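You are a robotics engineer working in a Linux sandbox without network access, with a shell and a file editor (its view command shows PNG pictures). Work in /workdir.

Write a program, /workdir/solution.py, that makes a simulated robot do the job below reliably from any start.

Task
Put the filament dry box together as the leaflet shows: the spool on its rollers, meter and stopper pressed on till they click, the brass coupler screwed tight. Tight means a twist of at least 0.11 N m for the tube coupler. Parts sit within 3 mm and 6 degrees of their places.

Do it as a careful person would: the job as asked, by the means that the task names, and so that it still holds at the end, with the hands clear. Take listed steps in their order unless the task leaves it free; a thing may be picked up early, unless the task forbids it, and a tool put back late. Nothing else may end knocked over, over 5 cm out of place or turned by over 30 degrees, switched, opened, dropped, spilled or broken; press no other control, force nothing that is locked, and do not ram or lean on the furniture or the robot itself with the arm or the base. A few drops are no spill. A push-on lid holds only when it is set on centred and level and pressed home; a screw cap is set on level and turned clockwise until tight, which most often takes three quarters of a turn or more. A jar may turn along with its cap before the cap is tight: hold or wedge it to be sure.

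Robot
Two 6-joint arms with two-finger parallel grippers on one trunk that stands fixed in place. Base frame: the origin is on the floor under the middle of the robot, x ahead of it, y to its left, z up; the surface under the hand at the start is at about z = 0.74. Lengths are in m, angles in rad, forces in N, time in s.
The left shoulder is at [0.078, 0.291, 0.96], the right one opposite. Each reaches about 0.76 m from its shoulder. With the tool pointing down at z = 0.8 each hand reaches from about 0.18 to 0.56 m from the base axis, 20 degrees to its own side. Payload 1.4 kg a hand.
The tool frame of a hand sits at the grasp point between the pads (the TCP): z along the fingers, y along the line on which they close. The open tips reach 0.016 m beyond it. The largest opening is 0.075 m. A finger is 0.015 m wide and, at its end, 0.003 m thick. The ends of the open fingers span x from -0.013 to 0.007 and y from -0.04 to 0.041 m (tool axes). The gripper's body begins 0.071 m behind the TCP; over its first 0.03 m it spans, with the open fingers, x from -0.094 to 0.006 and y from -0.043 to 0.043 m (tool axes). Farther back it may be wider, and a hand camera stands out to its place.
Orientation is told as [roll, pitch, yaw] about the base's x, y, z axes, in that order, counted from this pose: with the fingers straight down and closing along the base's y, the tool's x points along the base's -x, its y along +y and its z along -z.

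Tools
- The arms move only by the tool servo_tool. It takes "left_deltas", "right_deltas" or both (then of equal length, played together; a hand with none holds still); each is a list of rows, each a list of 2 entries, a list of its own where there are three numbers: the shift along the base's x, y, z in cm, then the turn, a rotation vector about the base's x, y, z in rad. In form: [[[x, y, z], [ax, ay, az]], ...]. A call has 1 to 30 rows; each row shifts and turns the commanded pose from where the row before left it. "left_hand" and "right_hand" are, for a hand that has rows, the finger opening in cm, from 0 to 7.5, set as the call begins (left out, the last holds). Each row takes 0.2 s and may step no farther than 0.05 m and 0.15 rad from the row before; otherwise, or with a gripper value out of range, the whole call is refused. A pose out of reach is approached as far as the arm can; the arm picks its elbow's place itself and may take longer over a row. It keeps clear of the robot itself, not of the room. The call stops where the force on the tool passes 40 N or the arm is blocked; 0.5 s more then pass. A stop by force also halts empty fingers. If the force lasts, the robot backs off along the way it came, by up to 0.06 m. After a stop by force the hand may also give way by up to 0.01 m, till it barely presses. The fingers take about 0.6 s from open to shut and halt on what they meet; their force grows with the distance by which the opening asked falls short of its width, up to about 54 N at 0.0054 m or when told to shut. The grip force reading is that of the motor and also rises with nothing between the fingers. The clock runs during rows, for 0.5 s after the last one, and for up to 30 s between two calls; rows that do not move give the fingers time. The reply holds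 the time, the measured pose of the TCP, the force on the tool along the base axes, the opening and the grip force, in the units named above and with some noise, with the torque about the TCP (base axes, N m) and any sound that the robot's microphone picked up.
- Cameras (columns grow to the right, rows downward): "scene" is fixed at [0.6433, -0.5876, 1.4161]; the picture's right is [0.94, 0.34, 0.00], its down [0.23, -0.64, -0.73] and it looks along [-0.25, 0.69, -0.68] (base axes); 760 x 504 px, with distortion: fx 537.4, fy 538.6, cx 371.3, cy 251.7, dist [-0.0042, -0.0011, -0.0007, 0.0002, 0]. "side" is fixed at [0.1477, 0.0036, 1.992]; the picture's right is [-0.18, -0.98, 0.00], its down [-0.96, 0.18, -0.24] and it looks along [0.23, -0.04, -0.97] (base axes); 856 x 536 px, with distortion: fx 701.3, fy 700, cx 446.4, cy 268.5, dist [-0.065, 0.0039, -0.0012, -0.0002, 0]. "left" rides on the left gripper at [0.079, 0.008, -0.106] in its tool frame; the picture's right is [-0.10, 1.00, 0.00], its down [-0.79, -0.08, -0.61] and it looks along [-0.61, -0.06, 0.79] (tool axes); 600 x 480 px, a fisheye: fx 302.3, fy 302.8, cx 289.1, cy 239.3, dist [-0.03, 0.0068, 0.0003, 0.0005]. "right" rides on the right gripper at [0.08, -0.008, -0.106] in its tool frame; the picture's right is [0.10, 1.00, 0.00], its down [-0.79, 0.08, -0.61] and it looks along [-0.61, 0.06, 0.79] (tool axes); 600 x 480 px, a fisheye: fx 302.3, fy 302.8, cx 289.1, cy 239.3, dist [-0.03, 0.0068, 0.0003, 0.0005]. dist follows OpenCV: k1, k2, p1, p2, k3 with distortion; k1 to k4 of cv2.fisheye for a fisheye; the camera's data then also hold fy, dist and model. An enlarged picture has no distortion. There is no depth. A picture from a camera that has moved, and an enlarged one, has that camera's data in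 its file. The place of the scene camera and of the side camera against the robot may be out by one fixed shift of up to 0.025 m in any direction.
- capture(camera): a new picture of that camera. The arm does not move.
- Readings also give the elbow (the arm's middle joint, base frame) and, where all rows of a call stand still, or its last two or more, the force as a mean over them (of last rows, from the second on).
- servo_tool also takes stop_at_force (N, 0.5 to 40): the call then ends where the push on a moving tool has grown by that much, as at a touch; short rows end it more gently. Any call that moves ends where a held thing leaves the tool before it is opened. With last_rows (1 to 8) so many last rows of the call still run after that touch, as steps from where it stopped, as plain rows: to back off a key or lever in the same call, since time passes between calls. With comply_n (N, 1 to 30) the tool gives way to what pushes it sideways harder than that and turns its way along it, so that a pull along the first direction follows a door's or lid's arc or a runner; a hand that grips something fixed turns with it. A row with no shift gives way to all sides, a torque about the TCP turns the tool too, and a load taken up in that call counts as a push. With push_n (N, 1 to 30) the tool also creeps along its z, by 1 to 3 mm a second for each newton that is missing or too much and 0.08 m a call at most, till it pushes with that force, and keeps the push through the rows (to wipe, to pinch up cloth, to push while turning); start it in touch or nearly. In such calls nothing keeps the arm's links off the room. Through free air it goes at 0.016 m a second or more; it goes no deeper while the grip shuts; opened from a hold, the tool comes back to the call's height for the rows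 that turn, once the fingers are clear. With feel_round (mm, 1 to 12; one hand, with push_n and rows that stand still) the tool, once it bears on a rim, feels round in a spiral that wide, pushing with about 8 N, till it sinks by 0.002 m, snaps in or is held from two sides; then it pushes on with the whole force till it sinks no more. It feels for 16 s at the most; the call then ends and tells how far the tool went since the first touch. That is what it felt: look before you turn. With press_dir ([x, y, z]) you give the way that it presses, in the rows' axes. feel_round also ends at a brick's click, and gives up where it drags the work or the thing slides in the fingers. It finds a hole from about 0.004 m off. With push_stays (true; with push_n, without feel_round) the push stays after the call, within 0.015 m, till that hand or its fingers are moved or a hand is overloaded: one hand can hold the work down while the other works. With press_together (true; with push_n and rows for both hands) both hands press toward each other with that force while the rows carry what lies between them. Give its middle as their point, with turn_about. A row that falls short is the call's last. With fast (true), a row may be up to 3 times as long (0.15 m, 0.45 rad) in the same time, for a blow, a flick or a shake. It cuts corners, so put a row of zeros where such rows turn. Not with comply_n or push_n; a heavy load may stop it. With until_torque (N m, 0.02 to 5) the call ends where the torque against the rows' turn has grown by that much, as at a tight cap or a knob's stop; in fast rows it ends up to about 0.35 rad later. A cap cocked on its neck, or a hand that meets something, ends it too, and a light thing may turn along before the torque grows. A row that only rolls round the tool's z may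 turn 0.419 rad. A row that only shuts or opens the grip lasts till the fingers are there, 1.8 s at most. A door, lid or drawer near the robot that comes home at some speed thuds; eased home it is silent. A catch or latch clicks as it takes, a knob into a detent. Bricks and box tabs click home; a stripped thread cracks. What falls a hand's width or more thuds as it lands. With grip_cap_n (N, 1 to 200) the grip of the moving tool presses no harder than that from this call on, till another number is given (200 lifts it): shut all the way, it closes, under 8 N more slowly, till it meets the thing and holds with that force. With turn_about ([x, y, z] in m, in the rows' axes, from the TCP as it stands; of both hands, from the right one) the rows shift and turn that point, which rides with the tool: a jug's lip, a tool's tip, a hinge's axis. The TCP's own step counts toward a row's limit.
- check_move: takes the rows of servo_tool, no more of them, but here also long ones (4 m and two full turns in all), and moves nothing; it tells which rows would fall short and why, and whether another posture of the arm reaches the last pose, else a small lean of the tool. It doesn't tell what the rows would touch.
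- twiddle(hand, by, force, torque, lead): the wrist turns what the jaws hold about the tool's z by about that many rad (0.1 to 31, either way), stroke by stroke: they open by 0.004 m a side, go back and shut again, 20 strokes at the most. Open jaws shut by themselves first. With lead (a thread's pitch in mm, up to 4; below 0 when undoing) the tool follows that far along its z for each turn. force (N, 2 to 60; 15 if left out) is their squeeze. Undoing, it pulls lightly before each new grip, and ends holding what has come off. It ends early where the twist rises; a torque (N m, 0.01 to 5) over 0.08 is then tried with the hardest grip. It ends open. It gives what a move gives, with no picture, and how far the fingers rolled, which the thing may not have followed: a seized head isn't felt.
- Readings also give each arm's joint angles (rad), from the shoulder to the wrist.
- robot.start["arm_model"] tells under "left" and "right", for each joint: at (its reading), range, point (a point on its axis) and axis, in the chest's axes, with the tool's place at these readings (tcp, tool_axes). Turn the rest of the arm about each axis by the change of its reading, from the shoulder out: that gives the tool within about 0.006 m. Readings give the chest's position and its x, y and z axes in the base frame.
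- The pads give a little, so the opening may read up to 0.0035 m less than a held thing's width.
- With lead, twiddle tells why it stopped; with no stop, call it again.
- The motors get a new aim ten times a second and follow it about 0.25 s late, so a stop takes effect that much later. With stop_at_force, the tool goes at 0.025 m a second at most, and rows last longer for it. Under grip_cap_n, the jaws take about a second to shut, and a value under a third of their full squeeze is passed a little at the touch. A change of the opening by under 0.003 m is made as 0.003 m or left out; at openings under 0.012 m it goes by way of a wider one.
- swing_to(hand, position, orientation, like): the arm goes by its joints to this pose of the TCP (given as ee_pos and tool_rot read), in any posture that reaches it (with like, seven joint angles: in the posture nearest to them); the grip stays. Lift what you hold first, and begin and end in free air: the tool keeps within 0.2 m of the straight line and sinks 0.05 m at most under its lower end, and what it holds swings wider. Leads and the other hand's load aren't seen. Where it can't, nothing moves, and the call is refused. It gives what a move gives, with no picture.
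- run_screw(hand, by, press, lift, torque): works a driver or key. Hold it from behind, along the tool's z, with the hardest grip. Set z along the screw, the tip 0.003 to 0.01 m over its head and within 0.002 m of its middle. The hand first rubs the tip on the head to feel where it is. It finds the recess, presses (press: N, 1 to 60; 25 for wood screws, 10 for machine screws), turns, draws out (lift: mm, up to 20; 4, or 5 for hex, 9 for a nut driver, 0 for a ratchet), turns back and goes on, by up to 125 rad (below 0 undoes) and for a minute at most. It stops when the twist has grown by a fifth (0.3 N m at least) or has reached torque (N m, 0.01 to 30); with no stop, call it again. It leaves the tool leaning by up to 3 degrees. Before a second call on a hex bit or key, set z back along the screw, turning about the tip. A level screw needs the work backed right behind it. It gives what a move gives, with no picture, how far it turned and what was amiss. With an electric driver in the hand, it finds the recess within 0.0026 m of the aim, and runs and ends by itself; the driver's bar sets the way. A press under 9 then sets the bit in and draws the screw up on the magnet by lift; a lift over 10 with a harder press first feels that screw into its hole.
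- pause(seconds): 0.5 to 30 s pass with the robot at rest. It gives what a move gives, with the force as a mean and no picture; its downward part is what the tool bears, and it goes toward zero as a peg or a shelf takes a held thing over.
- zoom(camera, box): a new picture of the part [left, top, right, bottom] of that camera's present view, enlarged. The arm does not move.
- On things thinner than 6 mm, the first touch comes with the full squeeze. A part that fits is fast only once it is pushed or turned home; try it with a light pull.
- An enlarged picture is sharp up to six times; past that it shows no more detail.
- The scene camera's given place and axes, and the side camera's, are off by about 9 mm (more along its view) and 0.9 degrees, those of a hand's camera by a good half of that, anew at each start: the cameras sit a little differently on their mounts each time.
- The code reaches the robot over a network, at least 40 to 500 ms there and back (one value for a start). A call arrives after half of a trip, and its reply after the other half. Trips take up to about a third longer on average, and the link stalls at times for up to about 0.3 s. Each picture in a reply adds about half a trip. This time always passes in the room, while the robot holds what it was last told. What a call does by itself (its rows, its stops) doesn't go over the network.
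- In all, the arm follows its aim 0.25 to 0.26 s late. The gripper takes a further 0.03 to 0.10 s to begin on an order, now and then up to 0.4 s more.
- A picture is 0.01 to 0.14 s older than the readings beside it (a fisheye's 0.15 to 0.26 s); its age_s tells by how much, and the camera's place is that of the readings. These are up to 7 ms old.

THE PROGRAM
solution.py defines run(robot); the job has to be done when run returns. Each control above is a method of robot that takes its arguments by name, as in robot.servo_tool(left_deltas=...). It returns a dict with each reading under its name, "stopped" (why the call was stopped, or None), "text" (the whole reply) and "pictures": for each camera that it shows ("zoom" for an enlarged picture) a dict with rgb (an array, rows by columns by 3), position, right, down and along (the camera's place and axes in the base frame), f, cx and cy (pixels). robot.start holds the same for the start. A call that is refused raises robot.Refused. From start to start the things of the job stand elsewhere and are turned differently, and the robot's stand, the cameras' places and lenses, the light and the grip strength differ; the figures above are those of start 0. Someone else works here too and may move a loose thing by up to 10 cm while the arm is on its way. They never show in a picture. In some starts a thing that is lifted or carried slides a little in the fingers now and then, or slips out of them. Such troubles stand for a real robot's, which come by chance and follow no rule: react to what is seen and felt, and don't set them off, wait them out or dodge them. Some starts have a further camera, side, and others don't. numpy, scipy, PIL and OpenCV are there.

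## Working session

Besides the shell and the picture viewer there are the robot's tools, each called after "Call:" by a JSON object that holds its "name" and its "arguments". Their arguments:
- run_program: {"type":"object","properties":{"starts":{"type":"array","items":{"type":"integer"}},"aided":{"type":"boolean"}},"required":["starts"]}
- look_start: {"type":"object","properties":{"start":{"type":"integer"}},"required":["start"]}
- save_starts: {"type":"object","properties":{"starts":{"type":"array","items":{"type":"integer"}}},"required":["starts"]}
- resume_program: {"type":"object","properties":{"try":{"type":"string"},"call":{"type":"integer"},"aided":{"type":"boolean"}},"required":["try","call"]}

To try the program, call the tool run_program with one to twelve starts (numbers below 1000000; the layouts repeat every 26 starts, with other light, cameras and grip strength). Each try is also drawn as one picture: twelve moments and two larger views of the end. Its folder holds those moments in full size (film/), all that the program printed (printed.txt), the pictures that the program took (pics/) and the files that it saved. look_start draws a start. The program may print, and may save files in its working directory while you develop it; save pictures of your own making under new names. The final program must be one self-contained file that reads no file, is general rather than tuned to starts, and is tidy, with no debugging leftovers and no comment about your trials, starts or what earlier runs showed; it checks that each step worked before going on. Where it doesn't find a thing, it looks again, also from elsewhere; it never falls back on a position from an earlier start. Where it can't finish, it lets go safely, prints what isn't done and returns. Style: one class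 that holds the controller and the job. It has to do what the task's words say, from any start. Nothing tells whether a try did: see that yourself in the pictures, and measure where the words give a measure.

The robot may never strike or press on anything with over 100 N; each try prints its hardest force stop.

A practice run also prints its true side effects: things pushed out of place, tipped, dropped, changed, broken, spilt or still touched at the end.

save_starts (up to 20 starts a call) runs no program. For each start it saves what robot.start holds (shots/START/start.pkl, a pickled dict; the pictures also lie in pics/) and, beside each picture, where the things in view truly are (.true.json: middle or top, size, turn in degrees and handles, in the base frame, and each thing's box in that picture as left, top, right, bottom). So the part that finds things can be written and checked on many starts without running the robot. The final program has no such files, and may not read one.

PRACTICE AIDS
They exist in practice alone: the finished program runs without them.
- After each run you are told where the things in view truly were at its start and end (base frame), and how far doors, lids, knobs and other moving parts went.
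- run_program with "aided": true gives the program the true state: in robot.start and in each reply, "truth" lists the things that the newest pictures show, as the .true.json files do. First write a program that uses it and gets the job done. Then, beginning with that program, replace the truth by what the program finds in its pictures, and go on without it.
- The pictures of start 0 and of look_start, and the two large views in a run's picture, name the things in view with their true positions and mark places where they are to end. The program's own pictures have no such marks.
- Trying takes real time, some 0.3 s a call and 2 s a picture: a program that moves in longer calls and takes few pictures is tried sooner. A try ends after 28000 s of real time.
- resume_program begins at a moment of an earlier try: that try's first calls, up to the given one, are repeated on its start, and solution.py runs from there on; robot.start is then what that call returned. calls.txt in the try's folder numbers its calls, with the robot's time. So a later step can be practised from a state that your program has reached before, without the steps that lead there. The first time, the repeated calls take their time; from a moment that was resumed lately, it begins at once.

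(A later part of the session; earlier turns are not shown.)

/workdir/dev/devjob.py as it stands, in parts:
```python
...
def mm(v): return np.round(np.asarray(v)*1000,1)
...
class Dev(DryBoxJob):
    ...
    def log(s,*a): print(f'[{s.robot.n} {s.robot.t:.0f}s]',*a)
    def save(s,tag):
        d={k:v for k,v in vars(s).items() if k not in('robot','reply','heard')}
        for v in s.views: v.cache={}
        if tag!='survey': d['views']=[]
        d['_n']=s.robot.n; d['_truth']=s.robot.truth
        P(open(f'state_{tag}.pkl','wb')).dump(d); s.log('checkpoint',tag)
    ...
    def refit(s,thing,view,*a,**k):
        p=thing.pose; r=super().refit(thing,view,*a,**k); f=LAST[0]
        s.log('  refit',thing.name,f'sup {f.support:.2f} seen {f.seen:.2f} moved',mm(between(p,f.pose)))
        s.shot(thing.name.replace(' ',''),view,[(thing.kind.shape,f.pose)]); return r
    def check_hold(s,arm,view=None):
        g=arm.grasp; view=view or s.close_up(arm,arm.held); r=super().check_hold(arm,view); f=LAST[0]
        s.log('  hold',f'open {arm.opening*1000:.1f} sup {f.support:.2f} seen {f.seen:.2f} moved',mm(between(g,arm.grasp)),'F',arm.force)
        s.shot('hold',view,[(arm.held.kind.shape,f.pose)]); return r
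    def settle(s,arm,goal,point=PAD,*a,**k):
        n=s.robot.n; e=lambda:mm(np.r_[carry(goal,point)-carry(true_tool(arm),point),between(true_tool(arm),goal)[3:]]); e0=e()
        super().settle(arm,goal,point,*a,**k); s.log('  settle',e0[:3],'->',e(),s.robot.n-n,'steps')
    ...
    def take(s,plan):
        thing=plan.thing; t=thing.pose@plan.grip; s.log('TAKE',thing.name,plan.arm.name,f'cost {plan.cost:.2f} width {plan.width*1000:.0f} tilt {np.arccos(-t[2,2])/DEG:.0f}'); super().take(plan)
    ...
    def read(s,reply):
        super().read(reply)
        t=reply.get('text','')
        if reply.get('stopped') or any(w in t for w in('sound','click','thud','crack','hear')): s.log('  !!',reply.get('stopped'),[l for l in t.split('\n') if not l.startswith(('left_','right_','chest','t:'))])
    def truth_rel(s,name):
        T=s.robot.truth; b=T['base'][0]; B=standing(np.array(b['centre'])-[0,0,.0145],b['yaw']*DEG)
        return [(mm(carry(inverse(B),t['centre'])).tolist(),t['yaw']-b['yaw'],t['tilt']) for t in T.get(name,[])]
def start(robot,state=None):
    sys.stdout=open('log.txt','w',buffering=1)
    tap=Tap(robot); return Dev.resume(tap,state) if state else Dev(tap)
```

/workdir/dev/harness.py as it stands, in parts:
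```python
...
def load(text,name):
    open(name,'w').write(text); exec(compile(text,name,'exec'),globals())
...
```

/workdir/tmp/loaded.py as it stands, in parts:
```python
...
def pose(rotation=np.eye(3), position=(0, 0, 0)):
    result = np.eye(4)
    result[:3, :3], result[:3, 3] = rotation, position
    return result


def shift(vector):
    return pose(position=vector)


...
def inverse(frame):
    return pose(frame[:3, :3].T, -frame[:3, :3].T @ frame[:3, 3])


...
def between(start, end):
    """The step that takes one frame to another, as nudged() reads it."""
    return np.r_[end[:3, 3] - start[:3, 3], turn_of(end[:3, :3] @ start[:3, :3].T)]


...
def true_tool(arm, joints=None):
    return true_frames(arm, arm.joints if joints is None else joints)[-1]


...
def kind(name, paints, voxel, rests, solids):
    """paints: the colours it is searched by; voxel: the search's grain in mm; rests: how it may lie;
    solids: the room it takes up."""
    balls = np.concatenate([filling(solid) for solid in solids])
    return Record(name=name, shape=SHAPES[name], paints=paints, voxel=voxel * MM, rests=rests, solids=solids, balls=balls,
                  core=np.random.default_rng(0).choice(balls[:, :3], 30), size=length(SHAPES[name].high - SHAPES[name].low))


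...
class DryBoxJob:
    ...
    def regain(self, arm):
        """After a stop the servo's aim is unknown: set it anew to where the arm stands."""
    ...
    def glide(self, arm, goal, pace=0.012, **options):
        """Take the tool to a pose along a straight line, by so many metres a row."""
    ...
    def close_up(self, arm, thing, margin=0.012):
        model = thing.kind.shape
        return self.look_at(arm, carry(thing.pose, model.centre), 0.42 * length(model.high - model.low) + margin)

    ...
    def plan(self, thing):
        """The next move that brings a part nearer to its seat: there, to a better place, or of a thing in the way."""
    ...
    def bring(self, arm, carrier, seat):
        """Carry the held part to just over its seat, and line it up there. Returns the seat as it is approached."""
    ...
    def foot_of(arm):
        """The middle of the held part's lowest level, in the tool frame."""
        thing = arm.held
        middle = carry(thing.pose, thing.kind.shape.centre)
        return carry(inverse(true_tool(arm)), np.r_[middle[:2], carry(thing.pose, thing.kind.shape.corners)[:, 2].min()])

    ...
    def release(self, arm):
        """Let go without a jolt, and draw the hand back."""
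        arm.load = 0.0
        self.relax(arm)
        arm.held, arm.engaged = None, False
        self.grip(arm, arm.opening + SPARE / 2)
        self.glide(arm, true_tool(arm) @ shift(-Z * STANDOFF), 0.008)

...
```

```bash
cd /workdir; cat src/b_fit.py src/f_search.py
```

```text
# ---------------------------------------------------------------- colours

# Each paint as ranges of log(red / green), log(blue / green) and log(brightness / the wood's).
PAINTS = {
    "teal": ((-9, -0.30), (-0.35, 0.17), (-9, 9)),
    "red": ((0.6, 9), (-0.6, 0.4), (-9, 9)),
    "blue": ((-9, -0.04), (0.08, 9), (-9, 9)),
    "purple": ((0.12, 9), (0.05, 9), (-9, 9)),
    "brass": ((-0.1, 0.75), (-9, -0.52), (-9, 9)),
    "white": ((-0.05, 0.17), (-0.24, 0.1), (-1.7, 9)),
    "grey": ((-0.06, 0.17), (-0.23, 0.08), (-1.9, 0.25)),
    "granule": ((0.18, 0.6), (-0.8, -0.24), (-1.9, 0.1)),
    "black": ((-0.2, 0.42), (-0.6, 0.2), (-9, -0.8)),
    "display": ((-0.12, 0.09), (-0.33, -0.08), (-1.3, 9)),
    "card": ((0.18, 0.45), (-0.55, -0.2), (-1.7, 0.1)),
    "finger": ((-0.2, 0.2), (-0.33, 0.2), (-9, -0.35)),
    "paper": ((-0.05, 0.16), (-0.22, 0.1), (-0.6, 9)),
    "pale": ((0.08, 0.225), (-0.46, -0.22), (-0.5, 9)),
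    "any": ((-9, 9), (-9, 9), (-9, 9)),
    "lit white": ((-0.05, 0.15), (-0.13, 0.1), (0.03, 9)),
    "lit grey": ((-0.06, 0.15), (-0.125, 0.08), (-0.7, 0.2)),
    "lit granule": ((0.18, 0.6), (-0.8, -0.24), (-1.3, 0.1)),
    "lit card": ((0.18, 0.45), (-0.55, -0.2), (-1.2, 0.1)),
    "lit display": ((-0.12, 0.08), (-0.3, -0.08), (-0.6, 9)),
}
PAINT_NAMES = list(PAINTS)
PAINT_RANGES = np.array(list(PAINTS.values()), np.float32)
WOOD_CHROMA = np.array([0.17, -0.31])


def wood_tone(rgb):
    """Log colour of the table's wood in a picture: the white balance and brightness reference."""
    tones = np.log(rgb[::4, ::4].reshape(-1, 3) + 4.0)
    red, blue = tones[:, 0] - tones[:, 1], tones[:, 2] - tones[:, 1]
    wood = tones[(red > 0.03) & (red < 0.36) & (blue < -0.14) & (blue > -0.55)]
    if len(wood) < 300:
        return None
    wood = wood[wood[:, 1] >= np.median(wood[:, 1])]
    green = np.median(wood[:, 1])
    red, blue = np.median(wood[:, [0, 2]] - wood[:, [1]], 0) - WOOD_CHROMA
    return np.array([green + red, green, green + blue], np.float32)


def likeness(tones, paint):
    """How well balanced log colours match a paint (an index into PAINTS), from 0 to 1."""
    features = np.stack([tones[..., 0] - tones[..., 1], tones[..., 2] - tones[..., 1], tones[..., 1]], -1)
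    ranges = PAINT_RANGES[paint]
    inside = np.minimum(features - ranges[..., 0], ranges[..., 1] - features) / np.float32([0.06, 0.06, 0.3])
    return np.clip(0.5 + inside, 0, 1).min(-1)


def blurred(view, sigma):
    sigma = 0.7 * 1.5 ** max(0, round(np.log(sigma / 0.7) / np.log(1.5)))
    if sigma not in view.cache:
        view.cache[sigma] = cv2.GaussianBlur(view.rgb.astype(np.float32), (0, 0), sigma)
    return view.cache[sigma]


# ---------------------------------------------------------------- shapes

def block(x, y, z):
    return np.array(list(itertools.product(x, y, z)), float)


def lathe(profile, centre=(0, 0), sides=36):
    """Corner points of a body of revolution about z, from (radius, height) pairs."""
    angles = np.arange(sides) * 2 * np.pi / sides
    return np.array([[centre[0] + r * np.cos(a), centre[1] + r * np.sin(a), z] for r, z in profile for a in angles])


def slab(half_x, half_y, corner, heights):
    """Corner points of a plate with rounded corners."""
    angles = np.linspace(0, np.pi / 2, 6)
    return np.array([[sx * (half_x - corner * (1 - np.cos(a))), sy * (half_y - corner * (1 - np.sin(a))), z]
                     for sx in (-1, 1) for sy in (-1, 1) for a in angles for z in heights])


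def shape(*solids):
    """A union of convex solids, each given as (paint, corner points in mm), with its edges."""
    corners, ends, sides, planes, paints = [], [], [], [], []
    for paint, points in solids:
        hull = ConvexHull(points * MM)
        _, first, face = np.unique(np.round(hull.equations, 6) + 0.0, axis=0, return_index=True, return_inverse=True)
        face = face.ravel()
        for i, k in itertools.product(range(len(face)), range(3)):
            j = hull.neighbors[i, k]
            if face[i] < face[j]:
                ends.append(np.delete(hull.simplices[i], k) + sum(map(len, corners)))
                sides.append(hull.equations[[i, j], :3])
        corners.append(points * MM)
        planes.append(hull.equations[first])
        paints.append(PAINT_NAMES.index(paint))
    corners, sides = np.concatenate(corners), np.array(sides)
    low, high = corners.min(0), corners.max(0)
    return Record(corners=corners, ends=np.array(ends), sides=sides, planes=planes, paints=paints, low=low, high=high,
                  sharp=(sides[:, 0] * sides[:, 1]).sum(1) < np.cos(24 * DEG), centre=(low + high) / 2)


def cast(model, origin, directions):
    """Distance, paint and normal of what rays meet first on a shape (inf and -1 for a miss)."""
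    count = len(directions)
    nearest, paints, normals = np.full(count, np.inf), np.full(count, -1), np.zeros((count, 3))
    for planes, paint in zip(model.planes, model.paints):
        slope = directions @ planes[:, :3].T
        slope[np.abs(slope) < 1e-9] = 1e-9
        reach = -(planes[:, :3] @ origin + planes[:, 3]) / slope
        entries = np.where(slope < 0, reach, -np.inf)
        face = entries.argmax(1)
        entry = entries[np.arange(count), face]
        hit = (entry > 0) & (entry < np.minimum(np.where(slope > 0, reach, np.inf).min(1), nearest))
        nearest[hit], paints[hit], normals[hit] = entry[hit], paint, planes[face[hit], :3]
    return nearest, paints, normals


def first_hits(eye, rays, others):
    """Distance along each ray to the nearest of the (shape, pose) pairs."""
    depths = np.full(len(rays), np.inf)
    for model, frame in others:
        middle, radius = carry(frame, model.centre) - eye, length(model.high - model.low) / 2
        near = np.flatnonzero(rays @ middle > np.sqrt(max(middle @ middle - radius ** 2, 0)) - (length(middle) < radius))
        if len(near):
            depths[near] = np.minimum(depths[near], cast(model, carry(inverse(frame), eye), rays[near] @ frame[:3, :3])[0])
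    return depths


def hidden(eye, points, others):
    """Which points lie behind, or just in front of, one of the (shape, pose) pairs."""
    return first_hits(eye, unit(points - eye), others) < length(points - eye) + MM


def in_picture(view, points, border=3):
    local = carry(inverse(view.pose), points)
    pixels = project(view.lens, local)
    height, width = view.rgb.shape[:2]
    inside = (local[:, 2] > 0.02) & (pixels > border).all(1) & (pixels < [width - border, height - border]).all(1)
    if view.lens.get("model") == "fisheye":
        inside &= unit(local)[:, 2] > np.cos(60 * DEG)
    return inside


def visible_edges(model, frame, view, grain, count, others=()):
    """Points along the edges of a shape that a view should show, with the paints on their two sides."""
    eye = carry(inverse(frame), view.pose[:3, 3])
    start, end = model.corners[model.ends[:, 0]], model.corners[model.ends[:, 1]]
    facing = ((eye - start)[:, None] * model.sides).sum(2) > 0
    chosen = np.flatnonzero((facing[:, 0] != facing[:, 1]) | (facing[:, 0] & model.sharp))
    spans = length(np.cross(end - start, unit(start - eye)))[chosen]
    marks = (np.arange(count) + 0.5) / count * spans.sum()
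    slot = np.searchsorted(np.cumsum(spans), marks)
    edge, share = chosen[slot], (1 - (np.cumsum(spans)[slot] - marks) / spans[slot])[:, None]
    points = start[edge] * (1 - share) + end[edge] * share
    along = unit(end - start)[edge]
    across = unit(np.cross(along, points - eye))
    rays = unit(np.concatenate([points - grain * across, points + grain * across, points]) - eye)
    depth, paint, normal = (a.reshape(3, count, *a.shape[1:]) for a in cast(model, eye, rays))
    keep = (depth[2] > length(points - eye) - 0.4 * MM) & in_picture(view, carry(frame, points))
    keep &= (paint[0] != paint[1]) | ((paint[0] >= 0) & ((normal[0] * normal[1]).sum(1) < np.cos(30 * DEG)))
    for side in (-1, 1):
        rest = np.flatnonzero(keep)
        beside = carry(frame, points[rest] + side * (grain + MM) * across[rest])
        keep[rest] = ~hidden(view.pose[:3, 3], beside, [*view.blockers, *others])
    rise = (normal[1] - normal[0]) @ frame[2, :3]
    return Record(points=points[keep], along=along[keep], across=across[keep], paint=paint[:2, keep], rise=rise[keep],
                  edge=edge[keep], share=share[keep])


def match_edges(edges, frame, view, reach):
    """For each edge point, the offset across the edge (pixels) of the best matching edge in the picture."""
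    to_lens = inverse(view.pose) @ frame
    pixels = project(view.lens, carry(to_lens, edges.points))
    along = unit(project(view.lens, carry(to_lens, edges.points + 1e-4 * edges.along)) - pixels)
    sideways = (project(view.lens, carry(to_lens, edges.points + 1e-4 * edges.across)) - pixels) / 1e-4
    normal = unit(sideways - along * (sideways * along).sum(1, keepdims=True))
    scale = np.median((sideways * normal).sum(1))
    step = max(0.8, reach * scale / 10)
    taps = np.arange(-13, 14) * step
    grid = (pixels[:, None, None] + taps[None, :, None, None] * normal[:, None, None]
            + np.array([-1.5, 0, 1.5])[None, None, :, None] * step * along[:, None, None])
    grid = grid.reshape(len(pixels), -1, 2).astype(np.float32)
    strip = cv2.remap(blurred(view, 0.8 * step), grid, None, cv2.INTER_LINEAR, borderMode=cv2.BORDER_REPLICATE)
    strip = strip.reshape(len(pixels), len(taps), 3, 3).mean(2)
    tones = np.log(strip + 4) - view.tone
    slope = strip[:, 2:] - strip[:, :-2]
    steep = length(slope)
    contrast = steep[:, 2:-2] / (length(strip[:, 3:-3]) + 30)
    score = contrast ** 2 / (contrast ** 2 + 0.05 ** 2)
    score *= (steep[:, 2:-2] >= steep[:, 1:-3]) & (steep[:, 2:-2] > steep[:, 3:-1])
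    flanks = (tones[:, 1:-5], tones[:, 5:-1])
    for side in (0, 1):
        own, other = edges.paint[side][:, None], edges.paint[1 - side][:, None]
        score *= np.where(own >= 0, 0.1 + 0.9 * likeness(flanks[side], own), 1 - 0.7 * likeness(flanks[side], other))
    crease = (edges.paint[0] == edges.paint[1])[:, None]
    score *= np.where(crease & (edges.rise[:, None] * np.sign(slope[:, 2:-2, 1]) < -0.25), 0.15, 1)
    best = (score * np.exp(-0.5 * (taps[3:-3] / max(reach * scale * 0.7, 2)) ** 2)).argmax(1)
    rows = np.arange(len(best))
    before, peak, after = (steep[rows, best + k] for k in (1, 2, 3))
    offset = taps[best + 3] + step * np.clip(0.5 * (before - after) / np.minimum(before - 2 * peak + after, -1e-6), -1, 1)
    return Record(pixels=pixels + offset[:, None] * normal, normal=normal, score=score[rows, best], scale=scale,
                  crease=crease[:, 0])


def edge_gaps(edges, matches, frame, view):
    """Distances (m, at the shape) between projected edge points and their matches."""
    pixels = project(view.lens, carry(inverse(view.pose) @ frame, edges.points))
    return ((matches.pixels - pixels) * matches.normal).sum(1) / matches.scale


def fit(model, start, views, spread, reaches=(8, 4, 2, 1, 1), count=500, prior=None, others=()):
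    """Pose of a shape that lays its edges on those in the views.

    spread is the uncertainty of the prior pose (start, unless given) as six standard deviations or as a covariance;
    reaches are the search widths in mm. The result's support is the share of the expected edges that was found.
    """
    prior = start if prior is None else prior
    spread = np.asarray(spread, float)
    stiffness = np.diag(spread ** -2) if spread.ndim == 1 else np.linalg.inv(spread)
    frame, found, normal = start, [], stiffness
    for reach in np.array(reaches) * MM:
        found, independent = [], 60 * min(1.0, MM / reach)
        for view in views:
            pixel = length(carry(frame, model.centre) - view.pose[:3, 3]) / view.lens["f"]
            edges = visible_edges(model, frame, view, max(1.3 * pixel, 0.12 * reach, 0.3 * MM), count, others)
            if len(edges.points) >= 8:
                found.append((edges, match_edges(edges, frame, view, reach), view, max(0.2 * reach, 0.5 * pixel)))
        for _ in range(4):
            normal, pull = stiffness.copy(), stiffness @ between(frame, prior)
            for edges, matches, view, sigma in found:
                gaps = edge_gaps(edges, matches, frame, view)
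                slopes = np.stack([gaps - edge_gaps(edges, matches, nudged(frame, 1e-5 * e), view) for e in np.eye(6)], 1) / 1e-5
                weight = matches.score / (1 + (gaps / (1.5 * sigma)) ** 2) / sigma ** 2 * independent / count
                normal += slopes.T @ (slopes * weight[:, None])
                pull += slopes.T @ (gaps * weight)
            frame = nudged(frame, np.linalg.solve(normal, pull))
    hits = [m.score * (np.abs(edge_gaps(e, m, frame, v)) < max(2 * sigma, 0.5 * MM)) for e, m, v, sigma in found]
    hits = np.concatenate(hits) if hits else np.zeros(0)
    return Record(pose=frame, support=hits.sum() / (len(hits) + 0.04 * count), seen=len(hits) / count,
                  covariance=np.linalg.inv(normal), found=found)



# ---------------------------------------------------------------- searching by colour

WOOD_COLOURED = ("lit granule", "lit card")
LARGE = 0.35        # things of this size lie flat on the table


def spots_in(area, spacing):
    return block(*(np.arange(low, high, spacing) for low, high in area.T), (BOARD + 0.014,))


def open_sight(view):
    """Which pixels of a view are covered neither by the hand nor by the rim of the lens."""
    if "open" not in view.cache:
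        height, width = view.rgb.shape[:2]
        grid = np.stack(np.meshgrid(np.arange(3, width, 6), np.arange(3, height, 6)), -1)
        rays = sight_lines(view.lens, grid.reshape(-1, 2))
        free = (rays[:, 2] > np.cos(58 * DEG)) & ~hidden(view.pose[:3, 3], carry(view.pose, rays), view.blockers)
        free = cv2.erode(free.reshape(grid.shape[:2]).astype(np.uint8), np.ones((3, 3)))
        view.cache["open"] = cv2.resize(free, (width, height), interpolation=cv2.INTER_NEAREST).astype(np.float32)
    return view.cache["open"]


def depth_map(view, others):
    """Distance from the camera to the (shape, pose) pairs, for each pixel of a view."""
    height, width = view.rgb.shape[:2]
    grid = np.stack(np.meshgrid(np.arange(2, width, 4), np.arange(2, height, 4)), -1)
    depths = first_hits(view.pose[:3, 3], sight_lines(view.lens, grid.reshape(-1, 2)) @ view.pose[:3, :3].T, others)
    depths = np.minimum(depths, 9).reshape(grid.shape[:2]).astype(np.float32)
    return cv2.resize(cv2.erode(depths, np.ones((2, 2))), (width, height), interpolation=cv2.INTER_NEAREST)


def colour_volumes(views, paints, axes):
    """For each paint and each voxel of a grid, the share of the views in which the voxel shows that paint."""
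    points = np.stack(np.meshgrid(*axes, indexing="ij"), -1).reshape(len(axes[0]), -1, 3).astype(np.float32)
    votes = np.zeros((*points.shape[:2], len(paints)), np.float32)
    weights = np.full((*points.shape[:2], 1), 5, np.float32)
    for view in views:
        local = carry(inverse(view.pose).astype(np.float32), points)
        tones = np.log(blurred(view, 1.0) + 4) - view.tone
        layers = [likeness(tones, PAINT_NAMES.index(paint)) for paint in paints] + [open_sight(view) * view.cache.get("depth", 9)]
        layers = cv2.remap(np.dstack(layers).astype(np.float32), project(view.lens, local).astype(np.float32), None, cv2.INTER_NEAREST)
        distances = length(local)[..., None]
        weight = (distances < layers[..., -1:]) * (local[..., 2:] > 0.02) / (0.04 + distances ** 2)
        votes += weight * layers[..., :-1]
        weights += weight
    return np.ascontiguousarray((votes / weights).reshape(*map(len, axes), -1).transpose(3, 2, 0, 1))


@functools.lru_cache
def templates(name, rest):
    """For each paint of a resting thing, points about it with the share of the views from above that show them so."""
    kind, tilt = KINDS[name], KINDS[name].rests[rest][0]
    corners = carry(tilt, kind.shape.corners)
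    low, high = corners.min(0), corners.max(0)
    points = np.random.default_rng(0).uniform(low - kind.voxel * (X + Y) * 2.5, high + kind.voxel * (2.5 - Z), (6000, 3))
    seen = []
    for k in range(14):
        eye = (low + high) / 2 + turn(Z * k * 2.4) @ turn(Y * 0.23 * np.sqrt(k)) @ Z * 0.4
        local = carry(inverse(tilt), np.r_[[eye], points])
        seen.append(cast(kind.shape, local[0], unit(local[1:] - local[0]))[1])
    seen, result = np.array(seen), []
    for paint in kind.paints:
        shares = np.mean(seen == PAINT_NAMES.index(paint.split()[-1]), 0, np.float32)
        unlike = (shares < 0.3 * shares.max()) & (np.mean(seen < 0, 0) < (0.35 if paint in WOOD_COLOURED else 2))
        chosen = np.r_[np.flatnonzero(shares >= 0.65 * shares.max())[:50], np.flatnonzero(unlike)[:80]]
        result.append((points[chosen] - Z * low[2], shares[chosen]))
    return shift(-Z * low[2]) @ tilt, result


def concordance(volume, cells, shares, size):
    """For each place of a template in a volume, how well the two agree: 1 if fully, 0 if not at all."""
    total, squares, products = np.zeros((3, *size), np.float32)
    for (i, j, k), share in zip(cells, shares - shares.mean()):
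        window = volume[k, i:i + size[0], j:j + size[1]]
        total += window
        squares += window * window
        products += share * window
    return 2 * products / (squares - 2 * shares.mean() * total + shares @ shares + 1e-3)


def search(kind, views, area, levels):
    """Likely poses of a kind of thing that rests at one of the levels, the best first."""
    rests = [templates(kind.name, rest) for rest in range(len(kind.rests))]
    every = np.concatenate([points for _, paints in rests for points, _ in paints])
    pad = int(length(every[:, :2]).max() / kind.voxel) + 1
    axes = [np.arange(low - pad * kind.voxel, high + pad * kind.voxel, kind.voxel) for low, high in area.T]
    axes.append(np.arange(min(levels), max(levels) + every[:, 2].max() + kind.voxel, kind.voxel))
    volumes = colour_volumes(views, kind.paints, axes)
    size, found = np.array(volumes.shape[2:]) - 2 * pad, []
    for number, ((_, yaws), (rest, paints)) in enumerate(zip(kind.rests, rests)):
        for yaw, level in itertools.product(yaws, levels):
            frame, scores = standing(Z * level, yaw * DEG), -0.12 * (number > 0) - 0.05 * (level > levels[0])
            for volume, (points, shares) in zip(volumes, paints):
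                cells = np.round((carry(frame, points) - Z * axes[2][0]) / kind.voxel).astype(int) + [pad, pad, 0]
                scores = scores + concordance(volume, cells, shares, size) / len(paints)
            peaks = np.argwhere((scores == cv2.dilate(scores, np.ones((7, 7)))) & (scores > 0.15))
            found += [Record(score=scores[i, j], pose=shift([axes[0][i + pad], axes[1][j + pad], 0]) @ frame @ rest)
                      for i, j in peaks]
    return sorted(found, key=lambda guess: -guess.score)


def distinct(guesses, apart, turned=np.pi):
    """The guesses without those that lie as near to a better one as the given distance and angle."""
    kept = []
    for guess in guesses[:1500]:
        if not any(length(guess.pose[:3, 3] - other.pose[:3, 3]) < apart
                   and np.trace(guess.pose[:3, :3].T @ other.pose[:3, :3]) >= 1 + 2 * np.cos(turned) - 1e-6 for other in kept):
            kept.append(guess)
            if len(kept) == 30:
                break
    return kept


def best_views(views, points, others, count):
    """The views that show most of some points, from nearby and from different sides."""
    usable = []
    for view in views:
        eye, shown = view.pose[:3, 3], points[in_picture(view, points, 8)]
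        share = np.sum(~hidden(eye, shown, [*view.blockers, *others])) / len(points)
        if share > 0.2:
            usable.append(Record(view=view, direction=unit(eye - points.mean(0)), merit=share / length(eye - points.mean(0))))
    chosen = []
    while usable and len(chosen) < count:
        best = usable.pop(int(np.argmax([each.merit for each in usable])))
        chosen.append(best.view)
        for each in usable:
            each.merit *= min(1, 0.5 + length(each.direction - best.direction))
    return chosen


def candidates(kind, views, area, levels, things, tries=16):
    """Poses of a kind of thing whose colours and edges the views show where no known thing is, the best first."""
    others = [(thing.kind.shape, thing.pose) for thing in things]
    solids = [solid for thing in things for solid in placed(thing.kind.solids, thing.pose)]
    for view in views:
        view.cache["depth"] = depth_map(view, others)
    guesses = search(kind, views, area, levels)[:1500]
    if guesses:
        cores = carry_each(np.array([guess.pose for guess in guesses]), kind.core)
        guesses = list(itertools.compress(guesses, clearance(cores, np.zeros(cores.shape[1]), solids) > -0.008))
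    grain, found = kind.voxel / MM, []
    spread = np.array([2 * kind.voxel] * 3 + [0.12] * 3)
    if kind.size > LARGE:
        spread[2:5] = 0.001, 0.002, 0.002
    for guess in distinct(guesses, 4 * kind.voxel, 28 * DEG)[:tries]:
        if guess.score > 0.55 * guesses[0].score:
            chosen = best_views(views, carry(guess.pose, kind.core), others, 4)
            result = fit(kind.shape, guess.pose, chosen, spread,
                         (2.5 * grain, 1.6 * grain, grain, 3, 2.5), 160, others=others)
            result.score = result.support + 0.5 * guess.score
            found.append(result)
    return sorted(found, key=lambda result: -result.score)
```

```bash
cd /workdir; cat > tmp/r16.py <<'E'
import pickle,numpy as np
np.set_printoptions(suppress=True,precision=1,linewidth=170)
out=pickle.load(open('runs/016_start4/out.pkl','rb'))
prev=None
for tag,cmd,a,rd,t,F in out:
    q=np.delete(a,2)*[-1,1,1,1,1,-1]-[0,0,0,0,np.pi/2,0]
    if prev is None: c0=cmd; q0=q
    prev=q
    if tag in('zero','tiny'): continue
    print(tag[:4],f'{t:.0f}','cmd',((cmd-c0)*1e3)[1:4],'q',((q-q0)*1e3)[1:4],'lag',((cmd-q)*1e3))
E
python3 tmp/r16.py
```

```text
stai 119 cmd [ 3.4 -7.1  3.6] q [0. 0. 0.] lag [  3.   19.4 -22.1  14.6  -8.2   2. ]
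stai 120 cmd [  6.9 -14.2   7.3] q [0. 2. 0.] lag [  1.   22.9 -31.2  18.3  -8.2   2. ]
stai 121 cmd [ 10.5 -21.4  11. ] q [-2. -3. -2.] lag [  1.   28.5 -33.4  24.   -8.2   2. ]
stai 122 cmd [ 14.  -28.8  14.7] q [-2. -7.  0.] lag [  1.   32.  -36.8  25.7  -8.2   2. ]
stai 123 cmd [ 17.7 -36.2  18.6] q [  1. -19.   5.] lag [  1.   32.7 -32.2  24.6  -8.2   2. ]
stai 124 cmd [ 21.3 -43.8  22.4] q [  3. -26.  11.] lag [  1.   34.3 -32.8  22.4  -8.2   2. ]
stai 125 cmd [ 25.1 -51.4  26.3] q [ 14. -42.  18.] lag [  1.   27.1 -24.4  19.3  -8.2   2. ]
stai 126 cmd [ 28.9 -59.2  30.3] q [ 14. -42.  19.] lag [  1.   30.9 -32.2  22.3  -8.2   2. ]
stai 128 cmd [ 32.7 -67.1  34.3] q [ 14. -44.  19.] lag [  1.   34.7 -38.1  26.3  -8.2   2. ]
stai 128 cmd [ 36.6 -75.1  38.5] q [ 21. -59.  26.] lag [  1.   31.6 -31.1  23.5  -8.2   2. ]
stai 130 cmd [ 40.6 -83.2  42.6] q [ 22. -68.  33.] lag [  1.   34.6 -30.2  20.6  -8.2   2. ]
stai 131 cmd [ 44.6 -91.5  46.9] q [ 31. -82.  39.] lag [  1.   29.6 -24.5  18.9  -8.2   2. ]
stai 132 cmd [ 48.7 -99.9  51.2] q [ 31. -84.  42.] lag [  1.   33.7 -30.9  20.2  -8.2   2. ]
stai 133 cmd [  52.9 -108.5   55.6] q [ 31. -84.  42.] lag [  1.   37.9 -39.5  24.6  -8.2   2. ]
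stai 134 cmd [  57.2 -117.2   60. ] q [  38. -103.   53.] lag [  3.   35.2 -29.2  18.   -8.2   2. ]
stai 135 cmd [  61.6 -126.2   64.6] q [  42. -106.   54.] lag [  1.   35.6 -35.2  21.6  -8.2   2. ]
stai 136 cmd [  66.  -135.3   69.3] q [  50. -127.   65.] lag [  1.   32.  -23.3  15.3  -8.2   2. ]
stai 137 cmd [  70.5 -144.6   74. ] q [  50. -127.   65.] lag [  1.   36.5 -32.6  20.   -8.2   2. ]
stai 138 cmd [  75.2 -154.1   78.9] q [  54. -133.   68.] lag [  1.   37.2 -36.1  21.9  -8.2   2. ]
stai 139 cmd [  70.5 -144.6   74. ] q [  54. -133.   68.] lag [  1.   32.5 -26.6  17.   -8.2   0. ]
stai 140 cmd [  66.  -135.3   69.3] q [  54. -133.   68.] lag [  0.   28.  -17.3  12.3  -8.2   0. ]
stai 141 cmd [  61.6 -126.2   64.6] q [  54. -134.   68.] lag [ 0.  23.6 -7.2  7.6 -8.2  0. ]
stai 142 cmd [  57.2 -117.2   60. ] q [  57. -134.   72.] lag [ 1.  16.2  1.8 -1.  -8.2  2. ]
stai 143 cmd [  52.9 -108.5   55.6] q [  59. -129.   72.] lag [ 1.   9.9  5.5 -5.4 -8.2  2. ]
stai 144 cmd [ 48.7 -99.9  51.2] q [  59. -119.   70.] lag [ 1.   5.7  4.1 -7.8 -8.2  2. ]
stai 145 cmd [ 44.6 -91.5  46.9] q [  59. -119.   70.] lag [  1.    1.6  12.5 -12.1  -8.2   2. ]
stai 146 cmd [ 40.6 -83.2  42.6] q [  61. -108.   65.] lag [  1.   -4.4   9.8 -11.4  -8.2   2. ]
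stai 148 cmd [ 36.6 -75.1  38.5] q [  61. -103.   61.] lag [  1.   -8.4  12.9 -11.5  -8.2   2. ]
stai 149 cmd [ 32.7 -67.1  34.3] q [ 61. -94.  56.] lag [  1.  -12.3  11.9 -10.7  -8.2   2. ]
stai 150 cmd [ 28.9 -59.2  30.3] q [ 63. -71.  46.] lag [  1.  -18.1  -3.2  -4.7  -8.2   2. ]
stai 151 cmd [ 25.1 -51.4  26.3] q [ 63. -56.  37.] lag [  1.  -21.9 -10.4   0.3  -8.2   2. ]
stai 152 cmd [ 21.3 -43.8  22.4] q [ 63. -56.  37.] lag [  1.  -25.7  -2.8  -3.6  -6.2   2. ]
stai 153 cmd [ 17.7 -36.2  18.6] q [ 63. -56.  37.] lag [  1.  -29.3   4.8  -7.4  -6.2   2. ]
stai 154 cmd [ 14.  -28.8  14.7] q [ 63. -49.  32.] lag [  1.  -33.    5.2  -6.3  -6.2   2. ]
stai 155 cmd [ 10.5 -21.4  11. ] q [ 56. -31.  25.] lag [  1.  -29.5  -5.4  -3.   -6.2   2. ]
stai 156 cmd [  6.9 -14.2   7.3] q [ 54. -31.  23.] lag [  1.  -31.1   1.8  -4.7  -6.2   2. ]
stai 157 cmd [ 3.4 -7.1  3.6] q [ 50. -16.  16.] lag [  1.  -30.6  -6.1  -1.4  -6.2   2. ]
stai 158 cmd [0. 0. 0.] q [ 49. -14.  12.] lag [  1.  -33.   -1.   -1.   -6.2   2. ]
stai 159 cmd [-3.4  7.  -3.6] q [45. -5.  7.] lag [  1.  -32.4  -3.    0.4  -6.2   2. ]
stai 160 cmd [-6.8 13.9 -7.1] q [40.  5.  4.] lag [  1.  -30.8  -6.1  -0.1  -6.2   2. ]
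stai 161 cmd [-10.1  20.7 -10.6] q [40.  5.  2.] lag [  1.  -34.1   0.7  -1.6  -6.2   2. ]
stai 162 cmd [-13.4  27.4 -14. ] q [35. 12.  0.] lag [  1.  -32.4   0.4  -3.   -6.2   2. ]
stai 163 cmd [-16.6  34.1 -17.5] q [35. 12.  0.] lag [  1.  -35.6   7.1  -6.5  -6.2   2. ]
stai 164 cmd [-19.8  40.7 -20.8] q [35. 14.  0.] lag [  1.  -38.8  11.7  -9.8  -6.2   2. ]
stai 166 cmd [-23.   47.2 -24.2] q [29. 23. -3.] lag [  1.  -36.    9.2 -10.2  -6.2   2. ]
stai 167 cmd [-26.1  53.6 -27.5] q [24. 30. -7.] lag [  1.  -34.1   8.6  -9.5  -6.2   2. ]
stai 168 cmd [-29.3  60.  -30.8] q [ 21.  40. -14.] lag [  0.  -34.3   5.   -5.8  -6.2   2. ]
stai 169 cmd [-32.3  66.3 -34. ] q [ 15.  51. -19.] lag [  0.  -31.3   0.3  -4.   -6.2   2. ]
stai 170 cmd [-35.4  72.6 -37.2] q [ 15.  51. -19.] lag [  0.  -34.4   6.6  -7.2  -6.2   2. ]
radi 174 cmd [0. 0. 0.] q [-2. -7.  0.] lag [ 0.  18.  -8.  11.  -6.2  2. ]
radi 177 cmd [0. 0. 0.] q [-11.  12. -10.] lag [  1.   27.  -27.   21.   -6.2   2. ]
radi 181 cmd [0. 0. 0.] q [-12.  12.  -7.] lag [  0.   28.  -27.   18.   -6.2   0. ]
radi 184 cmd [0. 0. 0.] q [-11.   7.  -5.] lag [  1.   27.  -22.   16.   -6.2   2. ]
radi 188 cmd [0. 0. 0.] q [-18.  18.  -9.] lag [  1.   34.  -33.   20.   -6.2   2. ]
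radi 192 cmd [0. 0. 0.] q [-7.  4. -5.] lag [  1.   23.  -19.   16.   -6.2   2. ]
radi 196 cmd [0. 0. 0.] q [-12.   7.  -5.] lag [  0.   28.  -22.   16.   -6.2   0. ]
radi 199 cmd [0. 0. 0.] q [-11.   9.  -5.] lag [  1.   27.  -24.   16.   -6.2   2. ]
vert 203 cmd [0. 0. 0.] q [ 54. -30.  25.] lag [  1.  -38.   15.  -14.   -6.2   2. ]
vert 207 cmd [0. 0. 0.] q [ 54. -28.  23.] lag [  1.  -38.   13.  -12.   -6.2   0. ]
vert 211 cmd [0. 0. 0.] q [ 43. -14.  21.] lag [  1.  -27.   -1.  -10.   -6.2   0. ]
vert 215 cmd [0. 0. 0.] q [ 56. -44.  35.] lag [  1.  -40.   29.  -24.   -6.2   2. ]
vert 218 cmd [0. 0. 0.] q [ 50. -28.  25.] lag [  1.  -34.   13.  -14.   -6.2   2. ]
vert 222 cmd [0. 0. 0.] q [ 49. -33.  26.] lag [  0.  -33.   18.  -15.   -6.2   0. ]
vert 226 cmd [0. 0. 0.] q [ 57. -40.  32.] lag [  1.  -41.   25.  -21.   -6.2   0. ]
vert 230 cmd [0. 0. 0.] q [ 57. -45.  33.] lag [  1.  -41.   30.  -22.   -6.2   0. ]
```

```bash
cd /workdir; cp -r src bak/src_s5a; cat runs/014_start4/calls.txt | sed -n '36,40p;369,374p;428,440p' | cut -c1-200; grep -n "hood" runs/014_start4/log.txt | head -30
cat > solution.py <<'E'
import sys; sys.path.insert(0,'/workdir/dev')
from devjob import *
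def feel(job,arm,**k):
    p=true_tool(arm); t0=job.reply['t']
    r=job.robot.servo_tool(**{arm.name+'_deltas':[[[0,0,0],[0,0,0]]]*3},press_dir=[0,0,-1],**k); job.read(r)
    job.log('FEEL',k,'moved',mm(between(p,true_tool(arm))),'F',arm.force,'dt',r['t']-t0); print(r['text'])
def run(robot):
    job=start(robot,'/workdir/runs/014_start4/state_survey.pkl')
    try:
        KINDS['roller'].rise=.0185; KINDS['roller'].squeeze=30; KINDS['cartridge'].squeeze=30
        for name,off in(('roller 1',[0,.003,0]),('cartridge 1',[.004,0,0]),('roller 2',[.0045,0,0])):
            thing=job.things[name]; plan=job.plan(thing); arm=plan.arm; c=plan.carrier
            job.take(plan); seat=job.bring(arm,c,plan.seat)
            goal=c.pose@shift(off)@seat@inverse(arm.grasp)
            job.settle(arm,shift(Z*(thing.kind.rise+.001))@goal,job.foot_of(arm))
            job.glide(arm,shift(-Z*.004)@true_tool(arm),.002,fine=True,free=False)
            rel=lambda:job.log('   off seat',mm(c.pose[:3,:3].T@(thing.pose[:3,3]-(c.pose@seat)[:3,3])))
            rel(); feel(job,arm,push_n=8,feel_round=5); rel(); job.regain(arm); rel()
            job.check_hold(arm); job.refit(c,job.close_up(arm,c),(.002,.01)); rel()
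            job.release(arm); job.refit(thing,job.close_up(arm,thing,.03)); thing.carrier=c; job.log(job.truth_rel(thing.kind.name))
    except Exception: traceback.print_exc(file=sys.stdout)
    finally: job.robot.save()
E
```

```text
36 89.4 s servo_tool
37 89.5 s capture
38 96.3 s servo_tool
39 131.2 s servo_tool
40 131.4 s zoom
369 598.5 s servo_tool
370 600.7 s servo_tool
371 600.9 s zoom
372 607.8 s servo_tool
373 608.6 s servo_tool
374 614.9 s servo_tool
428 702.9 s servo_tool
429 703.9 s servo_tool
430 705.0 s servo_tool
431 707.2 s servo_tool
432 707.4 s zoom
433 709.1 s servo_tool
434 709.2 s zoom
435 710.9 s servo_tool
436 712.7 s servo_tool
437 712.9 s zoom
438 714.5 s servo_tool
439 715.8 s servo_tool
440 717.0 s servo_tool
1:    cand hood 1 levels 3s [(27, 45, [461, 228, 746]), (27, 44, [463, 228, 746]), (6, 32, [427, -49, 742])]
2:    cand hood 1 levels 2s [(39, 82, [465, 220, 743]), (37, 81, [465, 220, 743]), (7, 42, [467, 219, 741])]
175:[371 601s] TAKE hood left cost 1.39 width 44 tilt 40
176:[375 615s]   refit hood sup 0.47 seen 0.75 moved [-0.7 -0.3  1.3 -2.5  2.1  4. ]
178:[380 621s]   refit hood sup 0.39 seen 0.66 moved [ 0.3 -0.5  1.4 -2.8 -0.5 -1.7]
181:Trying again: the hood can't be set down from this grasp.
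182:[387 632s] TAKE hood left cost 1.82 width 44 tilt 39
183:[389 633s]   refit hood sup 0.15 seen 0.74 moved [  0.5  -3.    2.1 -26.5 -36.5 -64.5]
184:Trying again: the hood is not where it was.
185:[389 633s] FIND hood [460.7 228.6 771. ]
186:    cand hood 1 levels 2s [(45, 91, [462, 222, 746]), (41, 85, [462, 222, 745]), (6, 45, [463, 242, 741])]
188:[397 646s] TAKE hood left cost 2.15 width 44 tilt 45
189:[399 654s]   refit hood sup 0.30 seen 0.74 moved [-2.4  6.3 -1.3 60.2  7.8  2.7]
191:[402 658s]   refit hood sup 0.40 seen 0.65 moved [ 1.6  3.9  1.2 17.3 -3.8 -2.2]
202:[432 707s]   refit hood sup 0.66 seen 0.47 moved [ -3.2  -0.1   0.5 -12.   10.6  -0.9]
203:[432 707s] TAKE hood left cost 1.43 width 44 tilt 39
204:[434 709s]   refit hood sup 0.63 seen 0.46 moved [ 0.4  0.7  0.   1.  -2.1  1.3]
206:[437 713s]   refit hood sup 0.65 seen 0.40 moved [-0.4 -0.3 -1.6  0.1  0.3 -0.1]
210:[446 726s] TAKE hood left cost 1.41 width 44 tilt 38
211:[448 727s]   refit hood sup 0.15 seen 0.51 moved [-6.6 -0.7 -0.7 16.6 56.7  3.7]
212:Trying again: the hood is not where it was.
213:[448 727s] FIND hood [469.2  18.7 775.9]
214:    cand hood 1 levels 2s [(25, 48, [522, 76, 746]), (9, 35, [530, -45, 739]), (11, 35, [524, -54, 744])]
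215:    cand hood 6 levels 2s [(43, 80, [472, 15, 752]), (9, 43, [464, 27, 777]), (8, 40, [460, -2, 812])]
217:[457 743s] TAKE hood left cost 1.41 width 44 tilt 38
218:[459 755s]   refit hood sup 0.48 seen 0.47 moved [  0.9   1.1   2.6   3.6 -12.4   4.4]
220:[463 760s]   refit hood sup 0.45 seen 0.44 moved [ 0.3  0.4 -1.3  1.8 -1.8  0.2]
223:Trying again: the hood can't be set down from this grasp.
230:harness.Trouble: the hood could not be fitted
```

Call:
{"name": "resume_program", "arguments": {"try": "014_start4", "call": 38, "aided": true}}

```text
start 4: the program ran to its end; ended at 180 s after 52 calls; force stops 0; side effects: none; picture: runs/017_start4/film.png
truly, at the start (base frame, m): roller base middle [0.486, 0.018, 0.76], turned -88.0 degrees; spool roller middle [0.472, -0.156, 0.756], turned -2.0 degrees; desiccant cartridge middle [0.583, -0.021, 0.775], turned -13.0 degrees; spool roller middle [0.445, -0.277, 0.753], turned 67.0 degrees; desiccant cartridge middle [0.33, 0.023, 0.775], turned -37.0 degrees; sample spool middle [0.542, -0.181, 0.809], turned -88.0 degrees; clear hood middle [0.475, 0.223, 0.829], turned 2.0 degrees; humidity meter middle [0.322, 0.285, 0.754], turned 134.0 degrees; outlet stopper middle [0.314, 0.135, 0.754], turned -88.0 degrees; tube coupler middle [0.385, 0.116, 0.755], turned 35.0 degrees; roller rest middle [0.386, -0.18, 0.752], turned -88.0 degrees; dry box kit board middle [0.456, 0.017, 0.743], turned -88.0 degrees; spool cradle middle [0.542, -0.181, 0.753], turned -88.0 degrees; folded blue t-shirt middle [0.455, 0.445, 0.771], turned -89.0 degrees; folded blue t-shirt middle [0.465, 0.45, 0.75], turned -91.0 degrees
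truly, at the end (base frame, m): roller base middle [0.486, 0.018, 0.76], turned -88.0 degrees; spool roller middle [0.472, -0.156, 0.756], turned -2.0 degrees; desiccant cartridge middle [0.583, -0.021, 0.775], turned -13.0 degrees; spool roller middle [0.488, -0.017, 0.768], turned 92.0 degrees; desiccant cartridge middle [0.33, 0.023, 0.775], turned -37.0 degrees; sample spool middle [0.542, -0.181, 0.809], turned -88.0 degrees; clear hood middle [0.475, 0.223, 0.829], turned 2.0 degrees; humidity meter middle [0.322, 0.285, 0.754], turned 134.0 degrees; outlet stopper middle [0.314, 0.135, 0.754], turned -88.0 degrees; tube coupler middle [0.385, 0.116, 0.755], turned 35.0 degrees; dry box kit board middle [0.456, 0.017, 0.743], turned -88.0 degrees; roller rest middle [0.386, -0.18, 0.752], turned -88.0 degrees; spool cradle middle [0.542, -0.181, 0.753], turned -88.0 degrees; blue t-shirt middle [0.488, -0.499, 0.777], its own corners (two of the hem, then the upper outer ends) [[0.464, -0.528, 0.745], [0.475, -0.469, 0.745], [0.458, -0.41, 0.745], [0.534, -0.545, 0.745]], the middle of its top edge [0.502, -0.472, 0.804], 19% lying open; shirt basket middle [0.48, -0.49, 0.77], turned -90.0 degrees; dry box leaflet middle [0.762, 0.033, 0.873], turned -97.0 degrees
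```

```bash
cd /workdir; cat runs/017_start4/log.txt | cut -c1-400
```

```text
[38 96s] TAKE roller 1 right cost 0.16 width 16 tilt 12
[40 102s]   refit roller 1 sup 0.49 seen 0.67 moved [-1.   2.7 -1.3  0.2 17.4  4.3]
[42 105s]   settle [0.4 2.8 1. ] -> [-0.8 -0.6  1.   6.5  3.8  0.9] 1 steps
[44 107s]   refit roller 1 sup 0.48 seen 0.63 moved [-0.2 -0.4  0.2  0.2 -0.3 -0.4]
[44 107s]   settle [-0.6 -1.1  0.1] -> [-0.6 -1.1  0.1  1.9 -2.4  0.2] 0 steps
[47 112s]   hold open 14.8 sup 0.49 seen 0.44 moved [  1.2   0.    5.6   1.1 -16.8   3.2] F [ 0.3 -0.2 -2.3]
[49 118s]   hold open 14.8 sup 0.60 seen 0.43 moved [ 0.1 -0.  -0.1  0.1  0.7  0.9] F [-5.1 -3.  -0.4]
[50 118s]   refit base sup 0.67 seen 0.26 moved [-1.9  1.1  0.3  4.2  2.9  1. ]
[57 127s]   settle [-0.5 -0.1 -0.9] -> [ 0.1 -0.2  1.  -0.7 -0.6 17.6] 6 steps
[58 127s]   hold open 14.8 sup 0.62 seen 0.44 moved [-0.   0.   0.   0.5  0.  -0.9] F [ 2.7  1.3 -1. ]
[59 127s]   refit base sup 0.66 seen 0.26 moved [0.5 0.1 1.4 1.8 0.3 0.3]
[65 136s]   settle [ 0.6 -0.4 -0.9] -> [-0.1  0.  -1.3  4.9  4.2 12.4] 6 steps
[71 143s]   settle [-3.1 -0.1 -1.3] -> [ 0.2  0.   1.1  2.9 -4.2  2.4] 6 steps
[72 145s]    off seat [-0.1  3.5 15.2]
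[73 151s]   !! stopped in row 3 (right hand): it sank and bears again, or is held from two sides; the commanded pose is now the measured one ["right joints allow a turn about the tool's z of: [1.396, -2.618]", 'the right tool went since the first touch: [0.0007, -0.0006, -0.0082]', 'stopped in row 3 (right hand): it sank and bears again, or is held from two sides; the commanded pose is now the mea
[73 151s] FEEL {'push_n': 8, 'feel_round': 5} moved [  1.9  -0.1 -11.3   8.9 -18.2 -10.2] F [ 1.6 -0.2  7.4] dt 6.199999999999989
t: 151.1
left_ee_pos: [0.2506, 0.5028, 0.9829]
left_tool_rot: [0.028, -0.042, 0.777]
left_ft_force: [-0.3, -0.5, 0.4]
left_mean force: [1.27, 1.25, 0.23]
left_wrist_torque: [0.04, 0.02, 0.01]
left_opening: 0.0749
left_finger_force: 0.0
left_joint angles: [-0.798, 0.152, 0.0, 1.644, 1.304, 1.597, -0.021]
left_elbow: [0.1021, 0.3431, 1.2209]
right_ee_pos: [0.4857, -0.0122, 0.7912]
right_tool_rot: [0.185, -0.206, -0.021]
right_ft_force: [-0.1, 0.2, 2.3]
right_mean force: [1.58, -0.19, 7.37]
right_wrist_torque: [0.01, -0.09, -0.02]
right_opening: 0.0148
right_finger_force: 31.1
right_joint angles: [0.534, 1.005, 0.0, 1.087, 0.778, 1.52, 0.543]
right_elbow: [0.2691, -0.176, 1.1021]
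right joints allow a turn about the tool's z of: [1.396, -2.618]
the right tool went since the first touch: [0.0007, -0.0006, -0.0082]
chest position: [-0.0002, -0.0001, 0.96]
chest axes: [[1.0, 0.0, 0.0001], [0.0, 1.0, 0.0], [-0.0001, 0.0, 1.0]]
stopped in row 3 (right hand): it sank and bears again, or is held from two sides; the commanded pose is now the measured one
[73 151s]    off seat [-0.1  1.2  4. ]
[74 152s]    off seat [0.4 1.5 4.1]
[75 152s]   hold open 14.8 sup 0.42 seen 0.42 moved [ 2.2 -0.1 -1.3  4.1 87.9 12.3] F [-2.1 -0.9 -0.3]
[76 152s]   refit base sup 0.64 seen 0.25 moved [-0.7  0.6 -1.1 -0.7  0.   2.6]
[76 152s]    off seat [-0.4  3.1  6.2]
[80 157s]   refit roller 1 sup 0.65 seen 0.57 moved [  1.5  -0.   -5.3   2.1 -55.1  13.4]
[80 157s] [([173.4, -20.1, 10.5], 86.0, 11), ([35.0, 0.8, 22.5], 180.0, 1)]
[80 157s] TAKE cartridge 1 left cost 0.05 width 22 tilt 9
[84 172s]   refit cartridge 1 sup 0.48 seen 0.56 moved [ -2.6   0.7   0.6  28.4 -11.7 -11.3]
[88 178s]   settle [-2.3 -2.6  0.5] -> [ 0.3  0.8  0.9 -5.6 12.2  1.2] 3 steps
[90 180s]   refit cartridge 1 sup 0.25 seen 0.59 moved [  1.2   1.5  -0.4  -7.9  13.9 -25.3]
Traceback (most recent call last):
  File "solution.py", line 13, in run
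    job.take(plan); seat=job.bring(arm,c,plan.seat)
    ~~~~~~~~^^^^^^
  File "/workdir/dev/devjob.py", line 48, in take
    thing=plan.thing; t=thing.pose@plan.grip; s.log('TAKE',thing.name,plan.arm.name,f'cost {plan.cost:.2f} width {plan.width*1000:.0f} tilt {np.arccos(-t[2,2])/DEG:.0f}'); super().take(plan)
                                                                                                                                                                            ~~~~~~~~~~~~^^^^^^
  File "/workdir/runs/017_start4/loaded.py", line 1441, in take
    raise self.missing(thing, "is not between the fingers")
harness.Trouble: the cartridge 1 is not between the fingers
```

```bash
cd /workdir; ls runs/017_start4/o_*; cat dev/ov.py; python3 dev/ov.py runs/017_start4 58 90 4 400
```

```text
runs/017_start4/o_0040_roller1.jpg
runs/017_start4/o_0044_roller1.jpg
runs/017_start4/o_0047_hold.jpg
runs/017_start4/o_0049_hold.jpg
runs/017_start4/o_0050_base.jpg
runs/017_start4/o_0058_hold.jpg
runs/017_start4/o_0059_base.jpg
runs/017_start4/o_0075_hold.jpg
runs/017_start4/o_0076_base.jpg
runs/017_start4/o_0080_roller1.jpg
runs/017_start4/o_0084_cartridge1.jpg
runs/017_start4/o_0090_cartridge1.jpg
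"""montage of overlay shots: ov.py run first last [cols] [w]"""
import sys,glob,os; from mont import *
fs=[f for f in sorted(glob.glob(sys.argv[1]+'/o_*.jpg')) if int(sys.argv[2])<=int(os.path.basename(f)[2:6])<=int(sys.argv[3])]
mont([cv2.imread(f)[...,::-1] for f in fs],int(sys.argv[4]) if len(sys.argv)>4 else 5,int(sys.argv[5]) if len(sys.argv)>5 else 300,'/workdir/tmp/m.png',[os.path.basename(f)[2:-4] for f in fs])
```

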